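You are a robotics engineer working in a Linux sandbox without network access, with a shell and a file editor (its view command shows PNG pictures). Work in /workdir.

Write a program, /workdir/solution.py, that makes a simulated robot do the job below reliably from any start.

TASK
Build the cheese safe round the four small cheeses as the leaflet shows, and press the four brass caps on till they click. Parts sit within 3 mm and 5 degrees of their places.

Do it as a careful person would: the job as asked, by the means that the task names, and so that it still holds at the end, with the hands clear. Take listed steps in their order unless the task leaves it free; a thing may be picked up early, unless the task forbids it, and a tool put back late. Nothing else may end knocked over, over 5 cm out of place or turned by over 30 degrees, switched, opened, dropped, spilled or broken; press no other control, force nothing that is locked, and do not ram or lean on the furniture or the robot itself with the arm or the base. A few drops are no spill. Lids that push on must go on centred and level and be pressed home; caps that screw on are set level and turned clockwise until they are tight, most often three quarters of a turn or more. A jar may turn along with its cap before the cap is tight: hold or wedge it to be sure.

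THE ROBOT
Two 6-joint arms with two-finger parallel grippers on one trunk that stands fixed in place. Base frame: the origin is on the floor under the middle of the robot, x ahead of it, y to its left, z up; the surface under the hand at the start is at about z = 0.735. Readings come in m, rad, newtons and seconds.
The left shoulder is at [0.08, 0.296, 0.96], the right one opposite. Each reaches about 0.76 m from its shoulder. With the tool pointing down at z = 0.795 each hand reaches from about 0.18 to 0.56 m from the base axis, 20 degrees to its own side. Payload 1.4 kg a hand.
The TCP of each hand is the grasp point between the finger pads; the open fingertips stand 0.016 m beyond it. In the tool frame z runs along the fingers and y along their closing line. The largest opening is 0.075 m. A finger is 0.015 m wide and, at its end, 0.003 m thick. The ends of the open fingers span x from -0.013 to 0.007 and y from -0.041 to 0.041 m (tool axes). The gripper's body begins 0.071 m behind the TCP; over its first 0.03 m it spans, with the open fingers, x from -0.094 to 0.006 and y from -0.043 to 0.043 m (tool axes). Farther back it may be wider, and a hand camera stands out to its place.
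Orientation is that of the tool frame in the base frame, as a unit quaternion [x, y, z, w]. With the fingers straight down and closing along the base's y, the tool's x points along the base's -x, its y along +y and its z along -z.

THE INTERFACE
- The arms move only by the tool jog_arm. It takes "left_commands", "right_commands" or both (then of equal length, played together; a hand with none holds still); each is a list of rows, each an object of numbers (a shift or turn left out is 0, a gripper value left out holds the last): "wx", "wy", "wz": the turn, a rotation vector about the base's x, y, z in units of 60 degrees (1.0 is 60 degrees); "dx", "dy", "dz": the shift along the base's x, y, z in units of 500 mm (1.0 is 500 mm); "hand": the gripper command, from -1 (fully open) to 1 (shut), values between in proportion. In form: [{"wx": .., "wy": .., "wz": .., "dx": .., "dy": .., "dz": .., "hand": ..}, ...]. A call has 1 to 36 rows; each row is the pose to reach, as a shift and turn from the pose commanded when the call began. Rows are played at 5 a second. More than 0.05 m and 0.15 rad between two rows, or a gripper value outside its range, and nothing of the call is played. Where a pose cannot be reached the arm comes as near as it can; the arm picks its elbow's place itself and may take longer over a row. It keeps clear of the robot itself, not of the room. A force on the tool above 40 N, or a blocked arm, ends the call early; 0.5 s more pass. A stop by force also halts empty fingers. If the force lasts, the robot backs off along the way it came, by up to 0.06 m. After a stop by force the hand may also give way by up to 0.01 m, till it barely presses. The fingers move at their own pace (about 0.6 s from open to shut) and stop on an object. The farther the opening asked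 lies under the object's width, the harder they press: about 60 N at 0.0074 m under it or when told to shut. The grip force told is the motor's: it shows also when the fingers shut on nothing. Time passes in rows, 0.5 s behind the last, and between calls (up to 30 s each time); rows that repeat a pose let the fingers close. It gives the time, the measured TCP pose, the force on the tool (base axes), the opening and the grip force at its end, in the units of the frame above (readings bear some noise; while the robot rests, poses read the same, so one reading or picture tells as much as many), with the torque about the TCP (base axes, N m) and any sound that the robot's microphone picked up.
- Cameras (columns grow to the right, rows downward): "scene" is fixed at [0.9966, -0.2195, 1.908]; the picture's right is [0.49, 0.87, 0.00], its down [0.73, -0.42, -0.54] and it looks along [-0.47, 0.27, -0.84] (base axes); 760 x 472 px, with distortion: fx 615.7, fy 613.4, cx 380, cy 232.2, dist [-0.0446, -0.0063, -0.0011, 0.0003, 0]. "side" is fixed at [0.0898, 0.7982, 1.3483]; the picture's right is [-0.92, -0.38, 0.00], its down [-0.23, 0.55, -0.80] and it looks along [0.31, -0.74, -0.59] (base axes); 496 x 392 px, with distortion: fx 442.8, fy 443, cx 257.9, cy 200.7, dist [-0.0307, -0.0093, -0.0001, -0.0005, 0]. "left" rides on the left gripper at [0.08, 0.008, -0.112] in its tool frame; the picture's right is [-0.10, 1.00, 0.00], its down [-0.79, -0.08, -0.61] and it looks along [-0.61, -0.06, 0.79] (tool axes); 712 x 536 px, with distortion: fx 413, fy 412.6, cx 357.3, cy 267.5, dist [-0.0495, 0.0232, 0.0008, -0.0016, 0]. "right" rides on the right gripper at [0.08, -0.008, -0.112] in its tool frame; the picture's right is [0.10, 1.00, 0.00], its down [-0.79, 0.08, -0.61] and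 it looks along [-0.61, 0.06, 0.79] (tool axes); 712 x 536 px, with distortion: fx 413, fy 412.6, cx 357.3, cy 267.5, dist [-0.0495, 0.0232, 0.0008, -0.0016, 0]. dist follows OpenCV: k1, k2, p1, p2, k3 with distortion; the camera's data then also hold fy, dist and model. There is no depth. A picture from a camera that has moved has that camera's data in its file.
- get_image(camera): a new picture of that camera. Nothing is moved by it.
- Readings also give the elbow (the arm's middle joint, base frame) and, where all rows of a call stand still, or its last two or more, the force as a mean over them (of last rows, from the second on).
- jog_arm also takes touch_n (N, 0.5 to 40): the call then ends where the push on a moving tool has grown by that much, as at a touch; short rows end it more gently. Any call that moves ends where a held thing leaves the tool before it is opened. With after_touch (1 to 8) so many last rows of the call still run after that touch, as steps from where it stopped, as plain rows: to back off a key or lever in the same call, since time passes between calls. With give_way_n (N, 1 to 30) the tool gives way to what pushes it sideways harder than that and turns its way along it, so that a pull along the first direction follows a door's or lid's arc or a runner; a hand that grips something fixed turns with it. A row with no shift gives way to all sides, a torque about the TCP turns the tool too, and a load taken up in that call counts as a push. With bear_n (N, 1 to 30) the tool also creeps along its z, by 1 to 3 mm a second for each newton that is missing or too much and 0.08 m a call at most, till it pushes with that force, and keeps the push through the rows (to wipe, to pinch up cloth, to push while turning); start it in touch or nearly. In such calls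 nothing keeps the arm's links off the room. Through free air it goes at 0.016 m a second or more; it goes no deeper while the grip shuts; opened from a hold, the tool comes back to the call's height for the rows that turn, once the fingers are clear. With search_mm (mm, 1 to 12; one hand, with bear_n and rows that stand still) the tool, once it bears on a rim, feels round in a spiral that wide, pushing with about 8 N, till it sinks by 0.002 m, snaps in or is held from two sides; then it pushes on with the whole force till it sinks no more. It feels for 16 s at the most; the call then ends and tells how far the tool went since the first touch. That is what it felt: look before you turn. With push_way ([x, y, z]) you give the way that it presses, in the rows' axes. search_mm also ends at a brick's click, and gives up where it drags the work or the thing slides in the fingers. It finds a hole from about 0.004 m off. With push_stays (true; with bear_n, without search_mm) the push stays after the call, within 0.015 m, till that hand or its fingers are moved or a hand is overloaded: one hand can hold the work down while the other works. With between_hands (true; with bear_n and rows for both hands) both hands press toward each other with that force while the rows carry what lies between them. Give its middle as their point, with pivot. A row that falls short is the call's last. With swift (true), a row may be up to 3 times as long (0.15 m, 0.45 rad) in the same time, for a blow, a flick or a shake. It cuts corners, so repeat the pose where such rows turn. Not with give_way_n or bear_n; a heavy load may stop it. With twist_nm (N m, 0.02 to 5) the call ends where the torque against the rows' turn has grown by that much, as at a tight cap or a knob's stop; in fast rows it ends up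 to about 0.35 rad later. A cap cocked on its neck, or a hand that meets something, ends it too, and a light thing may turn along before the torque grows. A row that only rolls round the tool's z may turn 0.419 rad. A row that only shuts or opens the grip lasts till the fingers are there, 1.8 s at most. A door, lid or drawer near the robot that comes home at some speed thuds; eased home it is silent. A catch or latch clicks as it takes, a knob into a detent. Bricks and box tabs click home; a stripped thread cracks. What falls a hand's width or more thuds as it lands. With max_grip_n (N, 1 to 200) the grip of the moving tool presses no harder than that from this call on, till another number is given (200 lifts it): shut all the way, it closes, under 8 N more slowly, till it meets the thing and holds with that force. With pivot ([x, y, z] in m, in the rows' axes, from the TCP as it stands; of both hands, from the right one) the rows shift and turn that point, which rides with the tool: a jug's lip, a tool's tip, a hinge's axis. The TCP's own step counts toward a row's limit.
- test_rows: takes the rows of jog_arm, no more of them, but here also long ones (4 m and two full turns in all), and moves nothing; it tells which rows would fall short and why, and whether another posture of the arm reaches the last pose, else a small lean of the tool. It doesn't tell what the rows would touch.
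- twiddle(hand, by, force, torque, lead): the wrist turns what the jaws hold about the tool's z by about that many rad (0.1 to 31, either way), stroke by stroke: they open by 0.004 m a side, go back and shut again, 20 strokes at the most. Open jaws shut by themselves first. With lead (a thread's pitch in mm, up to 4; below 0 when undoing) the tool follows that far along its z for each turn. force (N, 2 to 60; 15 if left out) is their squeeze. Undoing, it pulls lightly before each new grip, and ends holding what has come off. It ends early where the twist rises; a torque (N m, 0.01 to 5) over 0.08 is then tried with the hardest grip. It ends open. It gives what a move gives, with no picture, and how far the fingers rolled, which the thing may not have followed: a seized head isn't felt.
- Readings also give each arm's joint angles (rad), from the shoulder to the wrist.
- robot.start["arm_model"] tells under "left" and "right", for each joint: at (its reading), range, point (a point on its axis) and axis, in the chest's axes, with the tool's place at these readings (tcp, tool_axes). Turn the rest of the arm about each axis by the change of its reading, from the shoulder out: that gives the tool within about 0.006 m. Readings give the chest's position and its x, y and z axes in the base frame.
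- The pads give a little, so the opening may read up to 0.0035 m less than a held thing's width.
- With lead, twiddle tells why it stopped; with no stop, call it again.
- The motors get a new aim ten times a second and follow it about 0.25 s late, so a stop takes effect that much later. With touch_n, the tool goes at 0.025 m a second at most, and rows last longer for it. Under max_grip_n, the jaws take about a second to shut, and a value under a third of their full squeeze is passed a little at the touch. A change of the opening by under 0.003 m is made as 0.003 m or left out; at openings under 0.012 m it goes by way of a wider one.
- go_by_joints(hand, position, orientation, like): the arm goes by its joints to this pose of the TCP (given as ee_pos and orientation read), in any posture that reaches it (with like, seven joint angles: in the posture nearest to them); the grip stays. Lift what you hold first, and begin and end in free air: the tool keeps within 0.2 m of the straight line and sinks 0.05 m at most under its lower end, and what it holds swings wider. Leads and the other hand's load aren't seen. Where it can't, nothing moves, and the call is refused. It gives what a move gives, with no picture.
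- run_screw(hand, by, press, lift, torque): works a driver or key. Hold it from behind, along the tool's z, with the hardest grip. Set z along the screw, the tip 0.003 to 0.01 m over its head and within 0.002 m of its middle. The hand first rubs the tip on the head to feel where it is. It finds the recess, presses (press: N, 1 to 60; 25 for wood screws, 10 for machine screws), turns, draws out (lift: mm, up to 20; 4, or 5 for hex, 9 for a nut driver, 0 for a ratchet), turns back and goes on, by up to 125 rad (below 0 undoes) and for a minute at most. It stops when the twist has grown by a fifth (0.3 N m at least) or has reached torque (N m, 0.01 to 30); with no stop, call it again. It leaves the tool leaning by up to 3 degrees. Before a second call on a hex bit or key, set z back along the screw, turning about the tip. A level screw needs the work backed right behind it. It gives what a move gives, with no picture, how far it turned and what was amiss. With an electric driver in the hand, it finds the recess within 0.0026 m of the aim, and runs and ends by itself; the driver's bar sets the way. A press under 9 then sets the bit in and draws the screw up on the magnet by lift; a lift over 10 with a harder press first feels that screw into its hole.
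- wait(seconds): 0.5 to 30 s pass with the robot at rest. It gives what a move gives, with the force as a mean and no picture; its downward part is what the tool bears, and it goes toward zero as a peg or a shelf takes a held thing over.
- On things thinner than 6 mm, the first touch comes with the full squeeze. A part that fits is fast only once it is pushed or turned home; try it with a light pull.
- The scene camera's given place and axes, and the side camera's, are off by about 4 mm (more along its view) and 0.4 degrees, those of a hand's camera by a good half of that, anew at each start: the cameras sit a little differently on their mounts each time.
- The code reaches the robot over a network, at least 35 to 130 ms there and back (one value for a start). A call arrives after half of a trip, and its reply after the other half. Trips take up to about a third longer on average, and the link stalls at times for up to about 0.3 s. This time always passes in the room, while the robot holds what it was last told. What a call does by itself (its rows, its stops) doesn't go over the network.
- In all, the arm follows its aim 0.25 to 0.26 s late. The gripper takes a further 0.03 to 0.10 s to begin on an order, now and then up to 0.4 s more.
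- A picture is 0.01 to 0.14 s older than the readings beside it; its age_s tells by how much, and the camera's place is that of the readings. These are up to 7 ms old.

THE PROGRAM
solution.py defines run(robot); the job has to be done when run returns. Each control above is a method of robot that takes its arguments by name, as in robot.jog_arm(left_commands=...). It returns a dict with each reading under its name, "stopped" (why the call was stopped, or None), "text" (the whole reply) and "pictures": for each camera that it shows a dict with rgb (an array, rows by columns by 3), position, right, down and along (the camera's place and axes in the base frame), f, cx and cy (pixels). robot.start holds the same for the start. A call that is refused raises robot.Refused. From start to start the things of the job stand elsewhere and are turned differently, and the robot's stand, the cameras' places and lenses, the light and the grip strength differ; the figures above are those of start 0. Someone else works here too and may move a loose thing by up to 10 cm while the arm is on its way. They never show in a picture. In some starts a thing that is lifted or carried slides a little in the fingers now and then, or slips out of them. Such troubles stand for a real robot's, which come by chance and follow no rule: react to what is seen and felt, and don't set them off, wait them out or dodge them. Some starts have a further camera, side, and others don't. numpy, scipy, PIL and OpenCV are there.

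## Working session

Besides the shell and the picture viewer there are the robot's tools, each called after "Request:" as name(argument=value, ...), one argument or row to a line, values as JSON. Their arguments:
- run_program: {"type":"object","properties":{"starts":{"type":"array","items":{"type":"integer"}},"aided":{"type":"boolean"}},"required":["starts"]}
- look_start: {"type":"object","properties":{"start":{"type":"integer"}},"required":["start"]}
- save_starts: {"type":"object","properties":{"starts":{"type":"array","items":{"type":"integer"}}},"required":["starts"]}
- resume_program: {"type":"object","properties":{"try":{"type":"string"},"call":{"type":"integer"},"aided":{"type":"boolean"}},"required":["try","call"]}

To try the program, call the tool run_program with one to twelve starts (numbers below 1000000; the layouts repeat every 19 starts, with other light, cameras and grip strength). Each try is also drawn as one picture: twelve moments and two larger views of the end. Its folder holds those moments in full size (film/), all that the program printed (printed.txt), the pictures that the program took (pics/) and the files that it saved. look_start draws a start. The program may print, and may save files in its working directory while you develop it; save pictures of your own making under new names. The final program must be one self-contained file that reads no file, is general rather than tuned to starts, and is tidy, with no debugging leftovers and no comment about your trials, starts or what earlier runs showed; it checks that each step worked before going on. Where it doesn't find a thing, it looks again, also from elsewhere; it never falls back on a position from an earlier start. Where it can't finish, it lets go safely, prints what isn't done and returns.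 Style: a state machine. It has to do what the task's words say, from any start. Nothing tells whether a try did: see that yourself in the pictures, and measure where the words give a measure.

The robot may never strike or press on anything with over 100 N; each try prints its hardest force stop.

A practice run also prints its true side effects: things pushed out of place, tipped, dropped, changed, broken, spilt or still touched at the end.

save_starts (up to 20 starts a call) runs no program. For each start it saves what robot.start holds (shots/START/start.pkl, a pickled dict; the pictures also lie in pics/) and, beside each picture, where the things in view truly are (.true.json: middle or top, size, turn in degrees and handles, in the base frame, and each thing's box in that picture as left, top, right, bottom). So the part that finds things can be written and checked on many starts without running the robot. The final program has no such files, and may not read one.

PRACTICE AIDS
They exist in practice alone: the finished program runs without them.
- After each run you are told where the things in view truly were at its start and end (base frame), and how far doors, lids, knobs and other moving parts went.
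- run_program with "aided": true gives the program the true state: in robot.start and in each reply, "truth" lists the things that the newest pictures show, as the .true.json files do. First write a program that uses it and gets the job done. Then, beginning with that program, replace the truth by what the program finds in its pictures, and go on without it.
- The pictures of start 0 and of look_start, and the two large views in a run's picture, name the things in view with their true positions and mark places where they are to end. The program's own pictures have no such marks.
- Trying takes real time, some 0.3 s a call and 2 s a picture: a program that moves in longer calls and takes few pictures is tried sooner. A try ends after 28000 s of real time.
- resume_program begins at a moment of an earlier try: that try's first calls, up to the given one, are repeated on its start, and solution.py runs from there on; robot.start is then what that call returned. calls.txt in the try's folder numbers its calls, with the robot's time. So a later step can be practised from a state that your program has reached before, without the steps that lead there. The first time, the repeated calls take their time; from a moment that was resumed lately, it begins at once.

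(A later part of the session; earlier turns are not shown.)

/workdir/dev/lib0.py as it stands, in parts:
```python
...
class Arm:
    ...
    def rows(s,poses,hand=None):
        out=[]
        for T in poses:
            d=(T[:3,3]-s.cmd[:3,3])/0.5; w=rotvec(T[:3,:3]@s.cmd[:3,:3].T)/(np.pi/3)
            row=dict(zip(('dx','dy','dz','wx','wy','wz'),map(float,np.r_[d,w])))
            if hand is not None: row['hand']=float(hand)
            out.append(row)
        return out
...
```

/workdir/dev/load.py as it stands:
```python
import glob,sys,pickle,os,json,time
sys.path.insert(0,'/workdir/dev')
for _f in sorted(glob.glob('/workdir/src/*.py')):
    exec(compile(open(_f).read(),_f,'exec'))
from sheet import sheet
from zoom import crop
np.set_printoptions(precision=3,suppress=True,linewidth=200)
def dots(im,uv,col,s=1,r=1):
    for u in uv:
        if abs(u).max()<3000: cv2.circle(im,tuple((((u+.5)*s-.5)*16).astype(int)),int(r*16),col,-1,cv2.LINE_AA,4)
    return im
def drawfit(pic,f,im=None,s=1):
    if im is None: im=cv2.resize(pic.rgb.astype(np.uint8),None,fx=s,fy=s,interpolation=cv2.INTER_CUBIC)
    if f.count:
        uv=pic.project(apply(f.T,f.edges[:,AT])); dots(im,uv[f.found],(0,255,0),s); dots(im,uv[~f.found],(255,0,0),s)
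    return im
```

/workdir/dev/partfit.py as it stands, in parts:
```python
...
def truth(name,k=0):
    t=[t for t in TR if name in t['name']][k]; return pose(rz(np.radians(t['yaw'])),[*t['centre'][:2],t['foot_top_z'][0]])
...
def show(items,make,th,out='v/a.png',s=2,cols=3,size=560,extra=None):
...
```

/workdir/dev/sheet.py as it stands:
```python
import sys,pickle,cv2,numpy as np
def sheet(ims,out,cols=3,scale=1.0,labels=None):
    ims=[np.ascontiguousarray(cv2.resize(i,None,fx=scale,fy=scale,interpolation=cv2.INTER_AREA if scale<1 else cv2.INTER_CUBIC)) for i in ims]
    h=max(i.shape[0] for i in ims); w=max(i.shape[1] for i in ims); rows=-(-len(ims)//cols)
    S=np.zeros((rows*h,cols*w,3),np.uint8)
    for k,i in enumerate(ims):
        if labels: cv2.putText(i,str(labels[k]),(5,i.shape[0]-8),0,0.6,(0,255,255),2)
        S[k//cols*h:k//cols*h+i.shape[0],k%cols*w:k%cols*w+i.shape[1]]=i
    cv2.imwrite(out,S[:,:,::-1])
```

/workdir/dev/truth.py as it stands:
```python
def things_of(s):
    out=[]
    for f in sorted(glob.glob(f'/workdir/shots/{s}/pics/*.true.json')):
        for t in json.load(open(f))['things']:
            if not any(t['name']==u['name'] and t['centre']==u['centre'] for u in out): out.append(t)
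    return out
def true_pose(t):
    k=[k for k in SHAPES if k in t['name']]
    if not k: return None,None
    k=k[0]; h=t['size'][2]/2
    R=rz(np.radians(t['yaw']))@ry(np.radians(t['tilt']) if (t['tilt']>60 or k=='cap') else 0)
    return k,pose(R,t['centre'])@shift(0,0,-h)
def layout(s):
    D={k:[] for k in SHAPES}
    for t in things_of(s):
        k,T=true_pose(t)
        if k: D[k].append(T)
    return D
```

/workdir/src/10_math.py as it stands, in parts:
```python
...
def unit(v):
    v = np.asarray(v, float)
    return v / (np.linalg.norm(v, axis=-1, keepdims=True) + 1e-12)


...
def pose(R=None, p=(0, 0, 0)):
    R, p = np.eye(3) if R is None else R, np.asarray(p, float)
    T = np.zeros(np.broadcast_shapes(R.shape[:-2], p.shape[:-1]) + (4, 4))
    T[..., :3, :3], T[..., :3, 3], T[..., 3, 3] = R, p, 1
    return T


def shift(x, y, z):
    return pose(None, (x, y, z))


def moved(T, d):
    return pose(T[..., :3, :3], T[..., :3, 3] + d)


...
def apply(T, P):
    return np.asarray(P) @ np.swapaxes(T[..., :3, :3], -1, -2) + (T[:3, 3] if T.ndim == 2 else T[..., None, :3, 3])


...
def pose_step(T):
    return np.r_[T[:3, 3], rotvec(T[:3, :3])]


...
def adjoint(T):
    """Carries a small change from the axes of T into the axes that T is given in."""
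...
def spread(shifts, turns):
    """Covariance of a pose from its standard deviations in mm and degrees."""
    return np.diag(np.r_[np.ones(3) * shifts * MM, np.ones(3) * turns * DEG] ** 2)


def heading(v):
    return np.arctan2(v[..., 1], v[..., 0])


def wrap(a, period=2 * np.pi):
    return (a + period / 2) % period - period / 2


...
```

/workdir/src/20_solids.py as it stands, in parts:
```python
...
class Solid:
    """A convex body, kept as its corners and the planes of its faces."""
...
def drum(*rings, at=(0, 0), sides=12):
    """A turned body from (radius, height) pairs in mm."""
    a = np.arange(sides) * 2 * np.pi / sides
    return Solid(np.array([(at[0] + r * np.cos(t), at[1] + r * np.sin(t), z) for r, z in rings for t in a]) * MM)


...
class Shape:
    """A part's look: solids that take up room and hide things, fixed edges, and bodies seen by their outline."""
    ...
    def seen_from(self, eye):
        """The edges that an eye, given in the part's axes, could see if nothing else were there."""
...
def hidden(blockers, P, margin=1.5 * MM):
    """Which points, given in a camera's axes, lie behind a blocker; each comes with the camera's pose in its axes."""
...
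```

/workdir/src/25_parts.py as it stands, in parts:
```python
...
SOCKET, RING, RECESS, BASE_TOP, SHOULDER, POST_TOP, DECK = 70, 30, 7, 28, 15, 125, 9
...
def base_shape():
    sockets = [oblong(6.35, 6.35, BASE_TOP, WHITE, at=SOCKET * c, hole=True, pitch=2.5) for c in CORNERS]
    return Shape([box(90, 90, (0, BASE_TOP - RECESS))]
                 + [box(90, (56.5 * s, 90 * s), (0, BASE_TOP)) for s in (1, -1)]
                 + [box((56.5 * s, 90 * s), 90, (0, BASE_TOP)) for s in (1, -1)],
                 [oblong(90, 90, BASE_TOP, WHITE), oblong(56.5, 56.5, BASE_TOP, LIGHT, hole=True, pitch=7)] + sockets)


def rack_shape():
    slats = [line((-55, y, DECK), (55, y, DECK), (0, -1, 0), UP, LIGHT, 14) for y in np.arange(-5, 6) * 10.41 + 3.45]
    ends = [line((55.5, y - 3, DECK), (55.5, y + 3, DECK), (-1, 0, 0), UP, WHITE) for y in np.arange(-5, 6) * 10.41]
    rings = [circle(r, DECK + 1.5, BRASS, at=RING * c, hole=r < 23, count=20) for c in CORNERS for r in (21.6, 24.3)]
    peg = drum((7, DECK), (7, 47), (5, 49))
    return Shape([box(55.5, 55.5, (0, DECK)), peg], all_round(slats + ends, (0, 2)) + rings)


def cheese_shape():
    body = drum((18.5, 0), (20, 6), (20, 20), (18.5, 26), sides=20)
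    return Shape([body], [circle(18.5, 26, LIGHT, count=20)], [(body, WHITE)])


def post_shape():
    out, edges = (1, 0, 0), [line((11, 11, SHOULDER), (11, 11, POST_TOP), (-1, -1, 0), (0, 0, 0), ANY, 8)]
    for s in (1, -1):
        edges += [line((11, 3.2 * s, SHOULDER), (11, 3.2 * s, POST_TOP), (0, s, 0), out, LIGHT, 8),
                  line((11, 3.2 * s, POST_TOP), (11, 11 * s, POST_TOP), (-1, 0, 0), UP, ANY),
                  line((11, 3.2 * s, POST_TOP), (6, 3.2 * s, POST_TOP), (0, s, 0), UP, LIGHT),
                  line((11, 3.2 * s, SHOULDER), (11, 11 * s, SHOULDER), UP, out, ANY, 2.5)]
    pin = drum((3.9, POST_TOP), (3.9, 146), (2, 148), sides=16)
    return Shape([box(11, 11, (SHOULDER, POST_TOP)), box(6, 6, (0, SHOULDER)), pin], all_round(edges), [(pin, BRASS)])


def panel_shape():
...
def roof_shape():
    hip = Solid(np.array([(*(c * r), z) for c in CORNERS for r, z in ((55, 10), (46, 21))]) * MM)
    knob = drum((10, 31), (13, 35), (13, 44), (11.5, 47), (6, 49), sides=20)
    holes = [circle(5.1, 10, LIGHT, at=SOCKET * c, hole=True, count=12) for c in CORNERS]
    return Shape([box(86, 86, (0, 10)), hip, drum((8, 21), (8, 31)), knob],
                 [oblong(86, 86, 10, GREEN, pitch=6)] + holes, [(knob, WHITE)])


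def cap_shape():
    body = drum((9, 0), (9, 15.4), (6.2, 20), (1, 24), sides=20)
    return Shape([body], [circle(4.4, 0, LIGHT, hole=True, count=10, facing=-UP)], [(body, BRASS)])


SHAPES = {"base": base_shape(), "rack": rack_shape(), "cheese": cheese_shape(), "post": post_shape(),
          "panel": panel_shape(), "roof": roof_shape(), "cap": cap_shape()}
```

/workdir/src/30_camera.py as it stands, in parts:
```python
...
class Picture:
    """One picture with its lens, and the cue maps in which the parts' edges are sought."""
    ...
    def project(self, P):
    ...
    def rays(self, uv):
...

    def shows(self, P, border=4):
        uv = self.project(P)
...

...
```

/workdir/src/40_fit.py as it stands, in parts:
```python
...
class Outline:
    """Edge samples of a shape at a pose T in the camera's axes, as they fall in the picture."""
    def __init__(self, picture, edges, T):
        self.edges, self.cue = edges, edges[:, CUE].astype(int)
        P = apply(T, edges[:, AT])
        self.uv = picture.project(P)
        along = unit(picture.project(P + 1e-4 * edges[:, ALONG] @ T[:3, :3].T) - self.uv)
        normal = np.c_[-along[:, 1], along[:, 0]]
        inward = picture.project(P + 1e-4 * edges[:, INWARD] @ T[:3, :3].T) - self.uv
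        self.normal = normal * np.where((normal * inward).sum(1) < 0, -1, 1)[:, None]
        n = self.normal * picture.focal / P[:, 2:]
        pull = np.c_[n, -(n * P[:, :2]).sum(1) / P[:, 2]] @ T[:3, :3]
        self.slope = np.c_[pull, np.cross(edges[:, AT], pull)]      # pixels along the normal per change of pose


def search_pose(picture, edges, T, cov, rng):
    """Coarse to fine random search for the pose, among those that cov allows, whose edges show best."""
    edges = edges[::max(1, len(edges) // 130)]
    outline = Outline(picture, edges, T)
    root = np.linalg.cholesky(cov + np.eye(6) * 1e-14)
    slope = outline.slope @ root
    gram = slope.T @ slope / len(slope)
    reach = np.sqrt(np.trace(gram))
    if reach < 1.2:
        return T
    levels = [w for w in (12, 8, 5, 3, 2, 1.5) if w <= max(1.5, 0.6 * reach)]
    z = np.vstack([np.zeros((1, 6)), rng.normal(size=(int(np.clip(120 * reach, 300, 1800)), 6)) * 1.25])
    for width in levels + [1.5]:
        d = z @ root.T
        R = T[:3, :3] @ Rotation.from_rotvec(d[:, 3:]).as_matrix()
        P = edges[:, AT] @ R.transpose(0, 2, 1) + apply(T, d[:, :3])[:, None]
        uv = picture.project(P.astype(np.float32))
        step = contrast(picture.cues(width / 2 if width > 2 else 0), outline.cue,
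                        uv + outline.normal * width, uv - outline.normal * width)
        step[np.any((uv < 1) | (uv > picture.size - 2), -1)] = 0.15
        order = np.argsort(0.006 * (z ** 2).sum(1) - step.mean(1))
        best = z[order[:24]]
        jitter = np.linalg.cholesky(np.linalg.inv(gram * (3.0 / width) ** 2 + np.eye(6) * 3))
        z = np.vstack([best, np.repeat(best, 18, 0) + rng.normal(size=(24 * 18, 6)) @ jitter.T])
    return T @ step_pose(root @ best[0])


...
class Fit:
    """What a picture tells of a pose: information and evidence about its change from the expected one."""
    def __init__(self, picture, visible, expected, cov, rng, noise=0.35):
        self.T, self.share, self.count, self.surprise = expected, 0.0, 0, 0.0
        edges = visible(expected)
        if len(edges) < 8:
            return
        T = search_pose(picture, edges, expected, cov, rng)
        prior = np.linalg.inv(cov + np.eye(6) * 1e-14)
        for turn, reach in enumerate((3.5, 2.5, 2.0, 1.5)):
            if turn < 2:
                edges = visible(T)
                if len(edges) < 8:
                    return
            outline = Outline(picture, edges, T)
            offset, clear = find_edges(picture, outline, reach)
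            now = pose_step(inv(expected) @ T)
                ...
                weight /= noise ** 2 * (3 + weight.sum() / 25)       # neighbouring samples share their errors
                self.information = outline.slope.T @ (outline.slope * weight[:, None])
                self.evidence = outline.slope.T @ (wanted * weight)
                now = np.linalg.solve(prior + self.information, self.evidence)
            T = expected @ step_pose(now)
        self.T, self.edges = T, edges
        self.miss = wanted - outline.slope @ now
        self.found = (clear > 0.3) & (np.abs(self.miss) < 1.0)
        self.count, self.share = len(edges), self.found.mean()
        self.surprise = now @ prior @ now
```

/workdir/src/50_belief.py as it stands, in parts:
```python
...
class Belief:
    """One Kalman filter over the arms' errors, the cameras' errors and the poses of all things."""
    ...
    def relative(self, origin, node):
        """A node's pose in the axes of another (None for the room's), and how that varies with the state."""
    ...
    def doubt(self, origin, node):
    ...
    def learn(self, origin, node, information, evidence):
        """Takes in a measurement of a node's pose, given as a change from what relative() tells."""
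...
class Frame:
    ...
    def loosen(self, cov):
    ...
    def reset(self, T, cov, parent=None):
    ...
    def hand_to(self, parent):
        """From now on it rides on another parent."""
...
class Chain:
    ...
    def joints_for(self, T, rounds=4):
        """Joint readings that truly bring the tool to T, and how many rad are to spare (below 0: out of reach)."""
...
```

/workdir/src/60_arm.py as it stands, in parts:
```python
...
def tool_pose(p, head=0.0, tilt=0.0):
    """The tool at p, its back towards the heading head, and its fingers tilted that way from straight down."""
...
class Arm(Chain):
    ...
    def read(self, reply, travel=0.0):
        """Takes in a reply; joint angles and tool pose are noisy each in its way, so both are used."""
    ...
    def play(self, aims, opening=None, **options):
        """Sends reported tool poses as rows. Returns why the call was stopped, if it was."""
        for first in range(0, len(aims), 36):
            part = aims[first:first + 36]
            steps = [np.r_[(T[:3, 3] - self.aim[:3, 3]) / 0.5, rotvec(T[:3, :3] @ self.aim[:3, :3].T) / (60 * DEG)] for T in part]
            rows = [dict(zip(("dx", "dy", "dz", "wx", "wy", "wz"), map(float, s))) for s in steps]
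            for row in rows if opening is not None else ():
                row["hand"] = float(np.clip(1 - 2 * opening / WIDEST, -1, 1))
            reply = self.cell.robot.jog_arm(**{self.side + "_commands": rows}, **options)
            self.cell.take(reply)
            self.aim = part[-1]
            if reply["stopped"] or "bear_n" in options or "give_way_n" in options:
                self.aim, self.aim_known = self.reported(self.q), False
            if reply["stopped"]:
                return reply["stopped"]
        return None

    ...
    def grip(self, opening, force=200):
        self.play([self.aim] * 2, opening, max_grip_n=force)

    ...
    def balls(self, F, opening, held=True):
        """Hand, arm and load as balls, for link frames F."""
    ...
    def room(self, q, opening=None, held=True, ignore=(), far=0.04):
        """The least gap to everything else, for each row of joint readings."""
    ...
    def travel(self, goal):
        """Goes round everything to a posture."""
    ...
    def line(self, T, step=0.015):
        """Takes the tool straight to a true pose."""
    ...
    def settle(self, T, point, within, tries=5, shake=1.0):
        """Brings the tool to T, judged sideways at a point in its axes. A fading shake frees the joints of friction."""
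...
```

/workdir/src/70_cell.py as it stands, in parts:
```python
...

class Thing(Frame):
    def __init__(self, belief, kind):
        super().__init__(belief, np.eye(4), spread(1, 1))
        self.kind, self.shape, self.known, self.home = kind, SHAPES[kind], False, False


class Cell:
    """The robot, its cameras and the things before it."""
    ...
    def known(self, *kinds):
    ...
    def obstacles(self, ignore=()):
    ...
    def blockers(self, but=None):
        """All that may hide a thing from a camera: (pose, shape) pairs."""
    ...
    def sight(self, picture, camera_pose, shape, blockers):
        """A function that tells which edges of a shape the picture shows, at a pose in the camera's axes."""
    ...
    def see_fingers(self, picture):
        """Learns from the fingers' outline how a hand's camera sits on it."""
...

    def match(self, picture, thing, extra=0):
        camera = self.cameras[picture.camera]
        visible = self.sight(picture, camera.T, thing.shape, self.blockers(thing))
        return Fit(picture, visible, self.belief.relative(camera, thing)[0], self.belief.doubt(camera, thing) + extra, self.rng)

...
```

View /workdir/v/a.png

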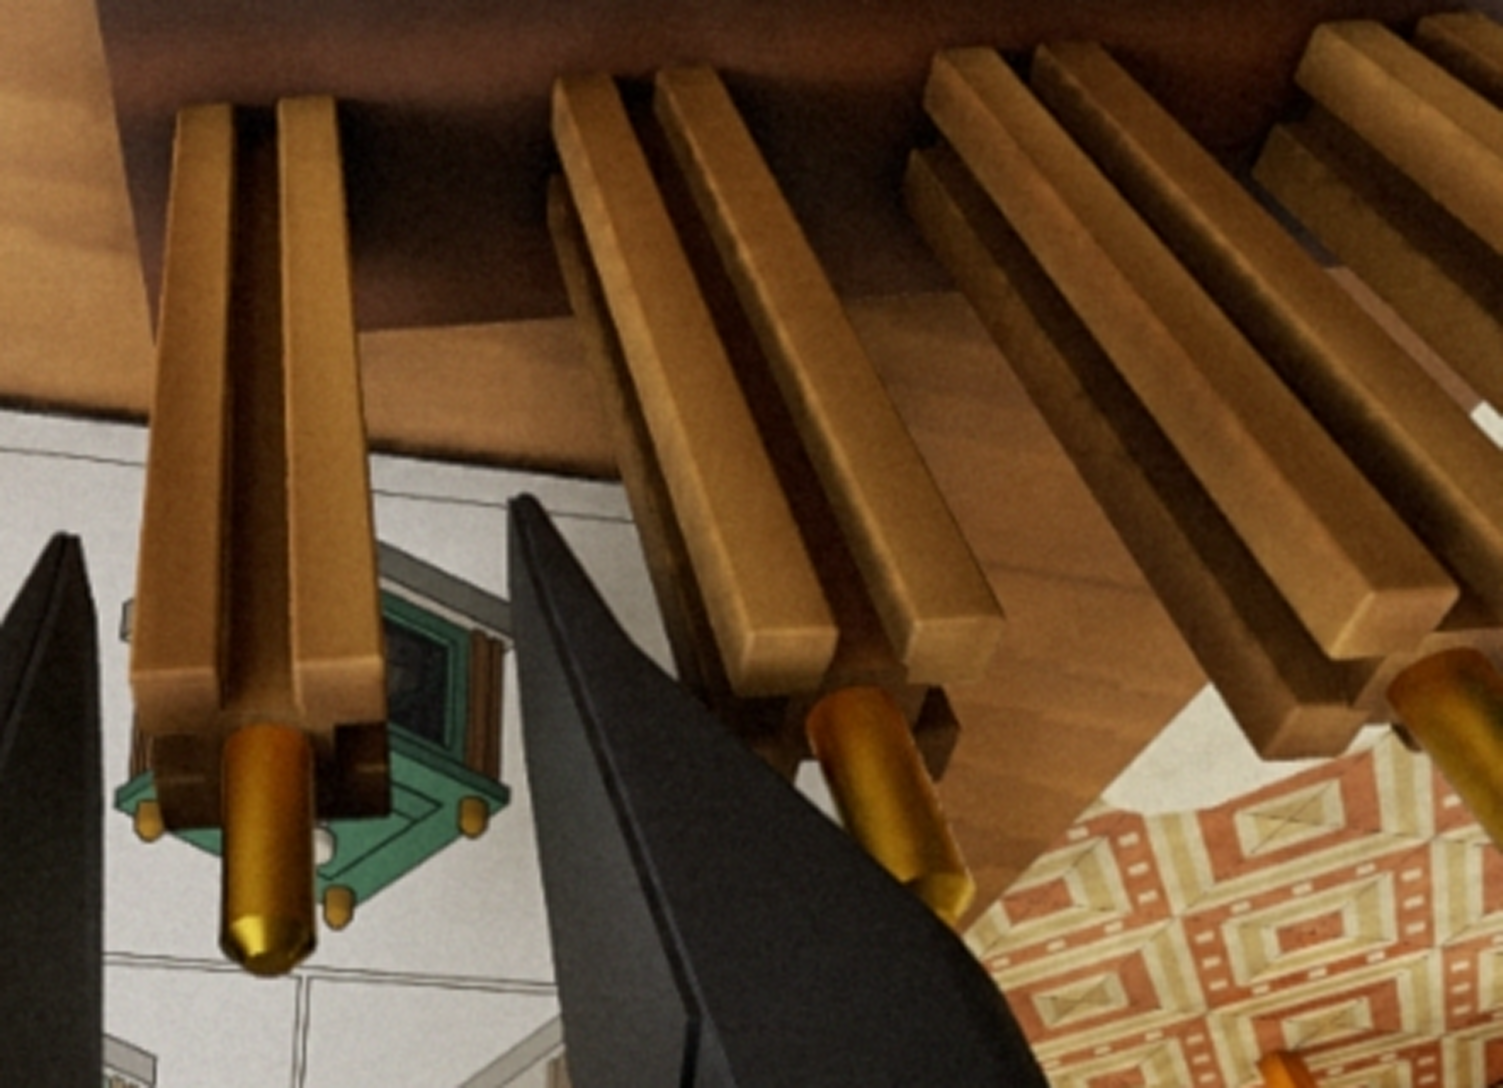

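```bash
cd /workdir && cat dev/zoom.py; cat > dev/ortho.py <<'EOF'
def ortho(pic,C,z,x0=.15,x1=.95,y0=-.45,y1=.6,res=.001):
    X,Y=np.meshgrid(np.arange(x1,x0,-res),np.arange(y1,y0,-res),indexing='ij')
    P=apply(inv(C),np.c_[X.ravel(),Y.ravel(),np.full(X.size,z)]); uv=pic.project(P).reshape(*X.shape,2)
    im=cv2.remap(pic.rgb.astype(np.uint8),uv[...,0].astype('f4'),uv[...,1].astype('f4'),cv2.INTER_CUBIC)
    for x in np.arange(np.ceil(x0*20)/20,x1,.05):
        r=int((x1-x)/res); cv2.putText(im,'%.2f'%x,(0,r+4),0,.4,(0,255,255)); 
        for y in np.arange(np.ceil(y0*20)/20,y1,.05): cv2.drawMarker(im,(int((y1-y)/res),r),(0,255,255),0,5)
    for y in np.arange(np.ceil(y0*10)/10,y1,.1): cv2.putText(im,'%.1f'%y,(int((y1-y)/res)-10,12),0,.4,(0,255,255))
    return im
EOF
python3 -c "
import cv2,numpy as np
a=cv2.imread('shots/0/pics/000_scene.png')[110:472,290:700]; b=cv2.imread('shots/0/pics/000_side.png')
import glob
print(glob.glob('shots/0/pics/*'))
a=cv2.resize(a,None,fx=2.5,fy=2.5,interpolation=cv2.INTER_CUBIC); b=cv2.resize(b[:362,:360],None,fx=2.5,fy=2.5,interpolation=cv2.INTER_CUBIC)
cv2.imwrite('v/a.png',np.hstack([a,b]))"
```

```text
import cv2,numpy as np
def crop(im,x0,y0,x1,y1,s,gamma=1.0,grid=10):
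    c=cv2.resize(im[y0:y1,x0:x1],None,fx=s,fy=s,interpolation=cv2.INTER_CUBIC)
    if gamma!=1: c=(255*(c/255.)**gamma).astype(np.uint8)
    c=np.ascontiguousarray(c)
    if grid:
        for x in range(-(-x0//grid)*grid,x1,grid):
            X=int((x-x0+.5)*s); cv2.line(c,(X,0),(X,6),(255,0,255),1)
            if x%(2*grid)==0: cv2.putText(c,str(x),(X-10,17),0,0.35,(255,0,255),1)
        for y in range(-(-y0//grid)*grid,y1,grid):
            Y=int((y-y0+.5)*s); cv2.line(c,(0,Y),(6,Y),(255,0,255),1)
            if y%(2*grid)==0: cv2.putText(c,str(y),(8,Y+4),0,0.35,(255,0,255),1)
    return c
['shots/0/pics/000_scene.png', 'shots/0/pics/000_left.json', 'shots/0/pics/000_left.png', 'shots/0/pics/000_side.true.json', 'shots/0/pics/000_scene.json', 'shots/0/pics/000_scene.true.json', 'shots/0/pics/000_right.true.json', 'shots/0/pics/000_right.png', 'shots/0/pics/000_left.true.json', 'shots/0/pics/000_side.json', 'shots/0/pics/000_right.json', 'shots/0/pics/000_side.png']
```

View /workdir/v/a.png

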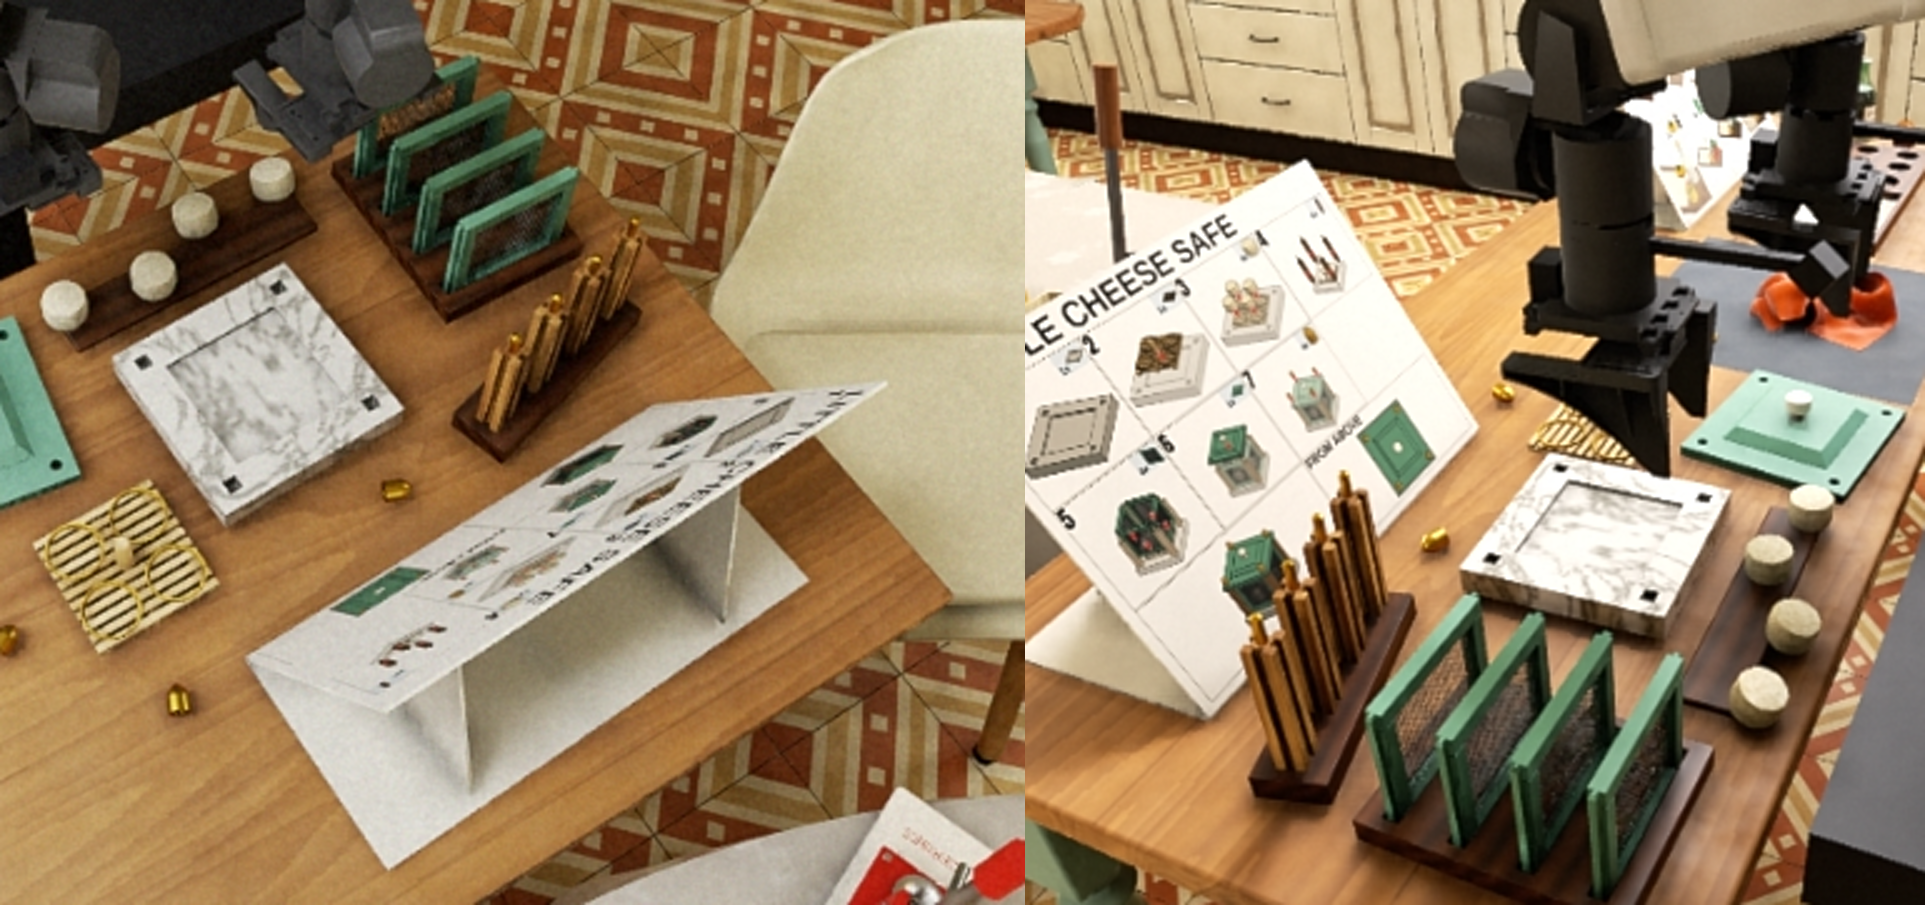

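```bash
cd /workdir && cat > dev/t.py <<'EOF'
exec(open('/workdir/dev/load.py').read()); exec(open('/workdir/dev/truth.py').read())
st=pickle.load(open('shots/0/start.pkl','rb')); P={k:Picture(k,v) for k,v in st['pictures'].items()}
rng=np.random.default_rng(0); B=layout(0)['base'][0]; C={}
for k in ('scene','side'):
    T=inv(P[k].given)@B
    A=adjoint(inv(T)); f=Fit(P[k],lambda T:SHAPES['base'].seen_from(inv(T)[:3,3]),T,A@spread(np.array([4,4,8]),.4)@A.T,rng); C[k]=B@inv(f.T)
def ray(u,v):
    k,uv=('scene',(290+(u+.5)/2.5-.5,110+(v+.5)/2.5-.5)) if u<1025 else ('side',((u-1025+.5)/2.5-.5,(v+.5)/2.5-.5))
    return C[k][:3,3],unit(C[k][:3,:3]@P[k].rays([uv])[0])
def on(u,v,z):
    o,d=ray(u,v); return o+d*(z-o[2])/d[2]
def tri(a,b):
    (o,d),(p,e)=ray(*a),ray(*b); t=np.linalg.lstsq(np.c_[d,-e],p-o,rcond=None)[0]; return (o+d*t[0]+p+e*t[1])/2
print('leaf low',tri((246,657),(1478,428)),tri((652,403),(1208,718)),'top',tri((388,712),(1307,160)))
print('foot',on(389,869,.737),on(808,580,.737), on(887,383,.99))
print('stand',[on(*p,.756) for p in((453,414),(498,446),(641,308))],[on(*p,.756) for p in ((1250,777),(1332,785),(1412,593))])
print('holder',[on(*p,.753) for p in((332,160),(446,306),(582,237))],[on(*p,.753) for p in ((1356,820),(1713,745))])
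print('board',[on(*p,.743) for p in((78,346),(317,226))],[on(*p,.743) for p in ((1682,703),(1773,508))])
EOF
python3 dev/t.py
```

```text
leaf low [ 0.636 -0.001  0.74 ] [0.616 0.418 0.741] top [0.786 0.005 0.999]
foot [0.827 0.008 0.737] [0.809 0.426 0.737] [0.766 0.431 0.99 ]
stand [array([0.543, 0.256, 0.756]), array([0.588, 0.272, 0.756]), array([0.539, 0.461, 0.756])] [array([0.541, 0.459, 0.756]), array([0.485, 0.442, 0.756]), array([0.544, 0.256, 0.756])]
holder [array([0.259, 0.315, 0.753]), array([0.449, 0.314, 0.753]), array([0.449, 0.465, 0.753])] [array([0.455, 0.458, 0.753]), array([0.263, 0.309, 0.753])]
board [array([0.316, 0.015, 0.743]), array([0.311, 0.266, 0.743])] [array([0.301, 0.272, 0.743]), array([0.315, 0.018, 0.743])]
```

```bash
cd /workdir && python3 - <<'EOF'
s=open('src/25_parts.py').read()
s=s[:s.index('SHAPES = {')]+'''def leaflet_shape():
    """The card leans back from its lower edge, which runs along y."""
    corners = np.array([(0, 210, 5), (0, -210, 5), (149, -210, 262), (149, 210, 262)])
    card = Solid(np.vstack([corners, corners + (3, 0, -2)]) * MM)
    foot = box((0, 190), 210, (0, 3))
    whole = Solid(np.vstack([card.corners, foot.corners]) * (1, 0.5, 1))
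    return Shape([card, foot, whole], [], [(card, WHITE), (foot, WHITE)])


def slab_shape(half_x, half_y, height):
    body = box(half_x, half_y, (0, height))
    return Shape([body], [], [(body, DARK)])


SHAPES = {"base": base_shape(), "roof": roof_shape(), "panel": panel_shape(), "rack": rack_shape(), "post": post_shape(),
          "cheese": cheese_shape(), "cap": cap_shape(), "leaflet": leaflet_shape(),
          "stand": slab_shape(104, 25, 21), "holder": slab_shape(96, 75, 18), "board": slab_shape(126, 24, 8)}
'''
s=s.replace('''    out, edges = (1, 0, 0), [line((11, 11, SHOULDER), (11, 11, POST_TOP), (-1, -1, 0), (0, 0, 0), ANY, 8)]
    for s in (1, -1):
        edges += [line((11, 3.2 * s, SHOULDER), (11, 3.2 * s, POST_TOP), (0, s, 0), out, LIGHT, 8),
                  line((11, 3.2 * s, POST_TOP), (11, 11 * s, POST_TOP), (-1, 0, 0), UP, ANY),
                  line((11, 3.2 * s, POST_TOP), (6, 3.2 * s, POST_TOP), (0, s, 0), UP, LIGHT),''','''    out, edges = (1, 0, 0), [line((11, 11, SHOULDER), (11, 11, POST_TOP), (-1, -1, 0), (0, 0, 0), ANY, 8)]
    for s in (1, -1):
        edges += [line((11, 3.2 * s, SHOULDER), (11, 3.2 * s, POST_TOP), (0, s, 0), out, LIGHT, 8),
                  line((11, 3.2 * s, POST_TOP), (11, 11 * s, POST_TOP), (-1, 0, 0), UP, ANY),
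                  line((11, 3.2 * s, POST_TOP), (6, 3.2 * s, POST_TOP), (0, s, 0), UP, ANY),''')
s=s.replace("drum((3.9, POST_TOP), (3.9, 146), (2, 148), sides=16)","drum((3.9, POST_TOP), (3.9, 145), (1.2, 148), sides=16)")
open('src/25_parts.py','w').write(s)

s=open('src/40_fit.py').read()
s=s.replace('''# pixels along the normal per change of pose
''','''# pixels along the normal per change of pose

    def weigh(self, root):
        """For a doubt of root times its transpose: how each sample moves with it, and how much each should count.
        The few samples that alone fix some direction count for more."""
        slope = self.slope @ root
        say = (slope @ np.linalg.inv(slope.T @ slope + np.eye(6) * len(slope) * 0.05) * slope).sum(1) + 1e-9
        return slope, 0.4 / len(say) + 0.6 * say / say.sum()
''')
s=s.replace('''def search_pose(picture, edges, T, cov, rng):
    """Coarse to fine random search for the pose, among those that cov allows, whose edges show best."""
    edges = edges[::max(1, len(edges) // 130)]
    outline = Outline(picture, edges, T)
    root = np.linalg.cholesky(cov + np.eye(6) * 1e-14)
    slope = outline.slope @ root
    gram = slope.T @ slope / len(slope)
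''','''def search_pose(picture, edges, T, root, rng):
    """Coarse to fine random search for the pose, among those that the doubt allows, whose edges show best."""
    edges = edges[::max(1, len(edges) // 130)]
    outline = Outline(picture, edges, T)
    slope, weight = outline.weigh(root)
    gram = slope.T @ (slope * weight[:, None])
''')
s=s.replace("order = np.argsort(0.006 * (z ** 2).sum(1) - step.mean(1))","order = np.argsort(0.006 * (z ** 2).sum(1) - step @ weight)")
s=s.replace('''        T = search_pose(picture, edges, expected, cov, rng)
''','''        root = np.linalg.cholesky(cov + np.eye(6) * 1e-14)
        T = search_pose(picture, edges, expected, root, rng)
''')
s=s.replace("self.count, self.share = len(edges), self.found.mean()","self.count, self.share = len(edges), self.found @ outline.weigh(root)[1]")
open('src/40_fit.py','w').write(s)

s=open('src/60_arm.py').read()
s=s.replace('''        """Sends reported tool poses as rows. Returns why the call was stopped, if it was."""
''','''        """Sends reported tool poses as rows and lets the arm come to rest. Returns why it was stopped, if it was."""
        aims = aims + aims[-1:] * 2
''')
s=s.replace("self.play([self.aim] * 2, opening","self.play([self.aim], opening")
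open('src/60_arm.py','w').write(s)

s=open('src/70_cell.py').read()
s=s[:s.index('    def match(self')]+'''    def match(self, picture, thing):
        camera = self.cameras[picture.camera]
        visible = self.sight(picture, camera.T, thing.shape, self.blockers(thing))
        return Fit(picture, visible, self.belief.relative(camera, thing)[0], self.belief.doubt(camera, thing), self.rng)

    def in_view(self, picture, thing):
        """The share of a thing's edges that the picture should show."""
        camera = self.cameras[picture.camera]
        T = self.belief.relative(camera, thing)[0]
        if not picture.shows(apply(T, thing.shape.balls[::7, :3])).any():
            return 0.0
        shown = self.sight(picture, camera.T, thing.shape, self.blockers(thing))(T)
        return len(shown) / max(1, len(thing.shape.seen_from(inv(T)[:3, 3]))) * (len(shown) >= 14)

    def look(self, camera, *wanted):
        """Takes a picture and learns from the wanted things and a few landmarks in it.
        Tells for each thing in sight whether it was found where it should be."""
        picture, eye = self.snap(camera), self.cameras[camera]
        shares = {t: self.in_view(picture, t) for t in self.known(*LANDMARKS) + [t for t in wanted if t.known]}
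        worth = {t: share * LANDMARKS.get(t.kind, 0.2) / np.linalg.norm(t.T[:3, 3] - eye.T[:3, 3])
                 for t, share in shares.items() if share > 0.25}
        order = sorted(worth, key=worth.get, reverse=True)
        seen = {}
        for thing in [t for k, t in enumerate(order) if k < 4 or t in wanted]:
            seen[thing] = self.see(picture, thing)
        for thing in [t for t in seen if not seen[t] and any(seen.values())]:
            seen[thing] = self.see(picture, thing)
        return seen

    def see(self, picture, thing):
        fit = self.match(picture, thing)
        if fit.share < 0.55 or fit.surprise > 40:
            return False
        self.belief.learn(self.cameras[picture.camera], thing, fit.information, fit.evidence)
        return True
'''
s=s.replace('''class Thing(Frame):''','''LANDMARKS = {"base": 3.0, "roof": 2.0, "panel": 1.0, "rack": 0.8, "post": 0.5}      # how surely each is fitted


class Thing(Frame):''')
open('src/70_cell.py','w').write(s)
EOF
cat > src/75_plan.py <<'EOF'


# ---------------------------------------------------------------- choosing a hand and a grip

class Handling:
    """How one kind of part is taken and put; lengths come in mm."""

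    def __init__(self, width, force, lift, drop, turns, spots, tilts, spare=9):
        self.width, self.force = width * MM, force
        self.wide, self.ajar = (width + 2 * spare) * MM, (width + 9) * MM       # the opening before and after the hold
        self.lift, self.drop = lift * MM, drop * MM                             # straight up from its place, and down to its seat
        self.turns = pose(rz(np.arange(turns) * 2 * np.pi / turns))             # the turns that leave it looking the same
        choices = list(itertools.product(spots, tilts))
        self.grips = np.array([tool_pose(np.array([x, 0, z]) * MM, 0, tilt * DEG) for (x, z, _), tilt in choices])
        self.costs = np.array([cost + (tilt / 45) ** 2 for (_, _, cost), tilt in choices])


HANDLING = {
    "rack": Handling(14, 60, 35, 25, 24, [(0, 38, 0)], range(-20, 51, 10), spare=10),
    "cheese": Handling(40, 3.5, 35, 35, 24, [(0, 20.5, 0)], range(-30, 41, 10), spare=8),
    "post": Handling(22, 60, 40, 35, 4, [(0, 105, 0), (0, 90, 0), (0, 72, 0.1), (0, 55, 0.4)], range(-20, 71, 10)),
    "panel": Handling(12, 60, 35, 140, 2, [(x, 107, abs(x) / 30) for x in range(-40, 41, 20)], range(-30, 81, 10), spare=10),
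    "roof": Handling(26, 60, 35, 40, 24, [(0, 41, 0)], range(-20, 41, 10), spare=10),
}


def awkwardness(arm, T, opening, ignore=(), need=1.5 * MM):
    """For tool poses: nought if easy, more near the joints' limits and near things, infinite if impossible."""
    q, spare = arm.joints_for(T, 2)
    cost, ok = np.full(len(T), np.inf), spare > 0.05
    if ok.any():
        gap = arm.room(q[ok], opening, False, (arm.other, *ignore), 0.012)
        tight = (np.clip(0.012 - gap, 0, 1) / 0.008) ** 2
        cost[ok] = np.where(gap > need, tight, np.inf) + (np.clip(0.35 - spare[ok], 0, 1) / 0.2) ** 2 + 0.1 * q[ok, 4] ** 2
    return cost


def along(arm, T, heights, opening, ignore=()):
    """The worst awkwardness at these heights above tool poses."""
    cost = np.zeros(len(T))
    for height in heights:
        ok = np.isfinite(cost)
        if ok.any():
            cost[ok] = np.maximum(cost[ok], awkwardness(arm, moved(T[ok], UP * height), opening, ignore))
    return cost


def best_put(arm, kind, grips, seats, ignore=()):
    """For each grip: the cost of the easiest of the seats, which are one seat turned in ways that look the same."""
    how = HANDLING[kind]
    cost = along(arm, (seats[:, None] @ grips).reshape(-1, 4, 4), (0, how.drop, how.drop / 2), how.ajar, ignore)
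    cost = cost.reshape(len(seats), len(grips))
    return cost.min(0), seats[cost.argmin(0)]


def plan_move(cell, thing, seats):
    """The easiest way to take a thing to a seat: (cost, arm, grip, seat)."""
    how, plans = HANDLING[thing.kind], []
    grips, costs = (how.turns[:, None] @ how.grips).reshape(-1, 4, 4), np.tile(how.costs, len(how.turns))
    for arm in cell.arms.values():
        cost = costs + along(arm, thing.T @ grips, (0, how.lift + 0.02), how.wide, [thing])
        easy = np.argsort(cost)[:min(120, np.isfinite(cost).sum())]
        if len(easy):
            put, seat = best_put(arm, thing.kind, grips[easy], seats, [thing])
            k = np.argmin(cost[easy] + put)
            plans.append((cost[easy[k]] + put[k], arm, grips[easy[k]], seat[k]))
    return min(plans, key=lambda plan: plan[0], default=(np.inf, None, None, None))
EOF
cat > dev/rig.py <<'EOF'
# development rig: loads the sources, adds logging, state files and truth helpers
exec(open('/workdir/dev/load.py').read()); exec(open('/workdir/dev/truth.py').read())
U=np.array([1e3]*3+[1/DEG]*3)
np.set_printoptions(precision=2,suppress=True,linewidth=220)
_log=open('log.txt','w') if '/runs/' in os.getcwd() or not os.getcwd().endswith('workdir') else sys.stdout
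CALLS=[0]
def log(*a): print('[%d]'%CALLS[0],*a,file=_log,flush=True)
class Counted:
    def __init__(s,r,n=0): s.r=r; s.start=r.start; s.Refused=r.Refused; CALLS[0]=n; s.last=r.start
    def __getattr__(s,k):
        f=getattr(s.r,k)
        def g(**kw):
            out=f(**kw); CALLS[0]+=1; s.last=out; return out
        return g
def add_thing(cell,k,T,cov):
    th=Thing(cell.belief,k); th.reset(T,cov); th.known=True; cell.things.append(th); return th
def seed_from_truth(cell):
    for t in cell.robot.start['truth']:
        k,T=true_pose(t)
        if k:
            tilt=0.05 if k in('base','roof','rack') else 1.0 if t['tilt']==0 else 12
            add_thing(cell,k,T,spread(np.array([.5,.5,.3]),np.array([tilt,tilt,.01 if k in('cheese','cap') else .5])))
def fixtures0(cell):
    add_thing(cell,'leaflet',pose(rz(2.7*DEG),(.626,.208,TABLE)),spread(3,.3))
    add_thing(cell,'stand',pose(rz(106*DEG),(.5415,.359,TABLE)),spread(3,.3))
    add_thing(cell,'holder',pose(None,(.358,.387,TABLE)),spread(3,.3))
def state_of(cell):
    nodes=cell.belief.nodes; S=[]
    for n in nodes:
        d={k:(('node',nodes.index(v)) if any(v is m for m in nodes) else v) for k,v in n.__dict__.items() if k not in('belief','cell','shape')}
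        S.append((type(n).__name__,d))
    return dict(cov=cell.belief.cov,nodes=S,cameras={k:nodes.index(v) for k,v in cell.cameras.items()},things=[nodes.index(t) for t in cell.things],call=CALLS[0])
def cell_from(st,robot=None):
    cell=Cell.__new__(Cell); cell.robot=robot; cell.belief=B=Belief(); cell.rng=np.random.default_rng(0); B.cov=st['cov'].copy()
    B.nodes=[globals()[c].__new__(globals()[c]) for c,d in st['nodes']]
    for n,(c,d) in zip(B.nodes,st['nodes']):
        n.belief=B
        for k,v in d.items(): setattr(n,k,B.nodes[v[1]] if isinstance(v,tuple) and len(v)==2 and isinstance(v[0],str) and v[0]=='node' else v.copy() if isinstance(v,np.ndarray) else v)
        if c=='Arm': n.cell=cell
        if c=='Thing': n.shape=SHAPES[n.kind]
    cell.arms={n.side:n for n in B.nodes if isinstance(n,Arm)}; cell.left,cell.right=cell.arms['left'],cell.arms['right']
    cell.cameras={k:B.nodes[i] for k,i in st['cameras'].items()}; cell.things=[B.nodes[i] for i in st['things']]
    return cell
def save(cell,name,**extra): pickle.dump(dict(state_of(cell),extra=extra),open(name,'wb'))
def name_of(cell,t): return '%s%d'%(t.kind,[u for u in cell.things if u.kind==t.kind].index(t))
_snap,_match,_look=Cell.snap,Cell.match,Cell.look
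FITS=[]
def snap(cell,cam):
    data=cell.robot.get_image(camera=cam)['pictures'][cam]; cell.pic=Picture(cam,data)
    if _log is not sys.stdout: save(cell,'s%04d.pkl'%CALLS[0],cam=cam,data={k:(cv2.imencode('.png',v)[1] if k=='rgb' else v) for k,v in data.items()})
    return cell.pic
def match(cell,pic,t):
    f=_match(cell,pic,t); FITS.append((t,f,pose_step(inv(cell.belief.relative(cell.cameras[pic.camera],t)[0])@f.T)*U)); return f
def look(cell,cam,*wanted):
    FITS.clear(); t0=time.process_time(); seen=_look(cell,cam,*wanted); pic=cell.pic
    log('look',cam,'%.1fs'%(time.process_time()-t0),' | '.join('%s%s n%d s%.2f x%.0f d%.1f,%.1f,%.1f r%.1f'%('' if seen.get(t) else '!',name_of(cell,t),f.count,f.share,f.surprise,*d[:3],np.linalg.norm(d[3:])) for t,f,d in FITS))
    im=cv2.resize(pic.rgb.astype(np.uint8),None,fx=1.5,fy=1.5,interpolation=cv2.INTER_CUBIC)
    for t,f in {t:f for t,f,d in FITS}.items(): drawfit(pic,f,im,1.5)
    cell.overlay=im
    if _log is not sys.stdout: cv2.imwrite('l%04d.jpg'%CALLS[0],im[:,:,::-1])
    return seen
Cell.snap,Cell.match,Cell.look=snap,match,look
def replay(path):
    st=pickle.load(open(path,'rb')); cell=cell_from(st); d=dict(st['extra']['data']); d['rgb']=cv2.imdecode(d['rgb'],1)
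    class R:
        def get_image(s,camera): return {'pictures':{camera:d}}
    cell.robot=R(); return cell,st['extra']['cam']
def vantages(cell,arm,spot,ranges=(.2,.24,.3,.38),els=(20,30,40,50,60,75)):
    az,el,d,roll=(a.ravel() for a in np.meshgrid(np.arange(0,360,15)*DEG,np.array(els)*DEG,ranges,np.arange(-90,91,30)*DEG))
    R=rz(az)@ry(el)@np.array([[0,0,1.],[-1,0,0],[0,-1,0]])@rz(roll+np.pi)
    eye=spot-R[:,:,2]*d[:,None]
    T=pose(R@rx(-14*DEG),eye)@inv(cell.cameras[arm.side].local)
    q,spare=arm.joints_for(T); ok=spare>.08
    ok[ok]=arm.room(q[ok])>.025
    ok[ok]=[not hidden([(inv(B)@pose(None,e),s) for B,s in cell.obstacles()],(spot-e)[None])[0] for e in eye[ok]]
    return q[ok],az[ok],el[ok],d[ok],roll[ok]
EOF
sed -i "s/k=\[k for k in SHAPES if k in t\['name'\]\]/k=[k for k in list(SHAPES)[:7] if k in t['name']]/" dev/truth.py
cat > dev/show.py <<'EOF'
import sys,glob,cv2,numpy as np
# show.py RUN n n n ... : sheet of look overlays
d=sorted(glob.glob('/workdir/runs/%s*'%sys.argv[1]))[-1]; ims=[]
for n in sys.argv[2:]:
    im=cv2.imread('%s/l%04d.jpg'%(d,int(n))); im=cv2.resize(im,(800,602),interpolation=cv2.INTER_AREA); cv2.putText(im,n,(5,20),0,.7,(0,255,255),2); ims.append(im)
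c=1 if len(ims)==1 else 2 if len(ims)<5 else 3
while len(ims)%c: ims.append(ims[0]*0)
S=np.vstack([np.hstack(ims[i:i+c]) for i in range(0,len(ims),c)]); s=min(1,1500/S.shape[1])
cv2.imwrite('/workdir/v/a.png',cv2.resize(S,None,fx=s,fy=s,interpolation=cv2.INTER_AREA))
EOF
cat > solution.py <<'EOF'
exec(open('/workdir/dev/rig.py').read())
def run(robot):
    cell=Cell(Counted(robot)); seed_from_truth(cell); fixtures0(cell); L,R=cell.left,cell.right
    base=cell.known('base')[0]; posts=cell.known('post'); post=min(posts,key=lambda t:t.T[1,3])
    for s in SIDES:
        pic=cell.snap(s); log(cell.see_fingers(pic).share)
    cell.look('scene',*cell.known()); cell.look('side',*cell.known())
    R.travel(R.joints_for(tool_pose([0.3,-0.05,0.93],0.5))[0]); cell.look('right')
    R.travel(R.joints_for(tool_pose([0.4,-0.1,0.9],0.8,.4))[0]); cell.look('right')
    L.travel(L.joints_for(tool_pose([0.45,0.15,0.92],0))[0]); cell.look('left')
    B=base.T@pose(rz(-heading(base.T[:3,0])+wrap(heading(base.T[:3,0]),np.pi/2))); how=HANDLING['post']
    t0=time.process_time(); cost,arm,G,seat=plan_move(cell,post,B@shift(.07,.07,.013)@how.turns); log(cost,arm.side,G,time.process_time()-t0); seat=inv(base.T)@seat
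    L.travel(L.joints_for(moved(post.T@G,UP*.06))[0]); L.grip(how.wide); cell.look('left',post)
    L.line(post.T@G); cell.look('left',post)
    log('settle',L.settle(post.T@G,np.zeros(3),.0007)*1e3); cell.look('left',post)
    L.grip(0); log('opening',L.opening,L.squeeze)
    post.hand_to(L); L.held=post; post.loosen(spread(1.5,1.5))
    L.line(moved(L.T,UP*.04),.008); log(L.force,L.opening); cell.look('left',post); log(pose_step(post.local@G)*U)
    L.travel(L.joints_for(moved(base.T@seat,UP*.035)@inv(post.local))[0]); cell.look('left',post); log(pose_step(post.local@G)*U)
    spot=post.T[:3,3]
    q,az,el,d,roll=vantages(cell,R,spot,els=(10,20,30)); log(len(q))
    i=np.argmin(d+el*.3+abs(roll)*.02); log(az[i]/DEG,el[i]/DEG,d[i],roll[i]/DEG)
    R.travel(q[i]); cell.look('right',post); cell.look('left',post)
    save(cell,'end.pkl',seat=seat)
EOF
```

```text
(no output)
```

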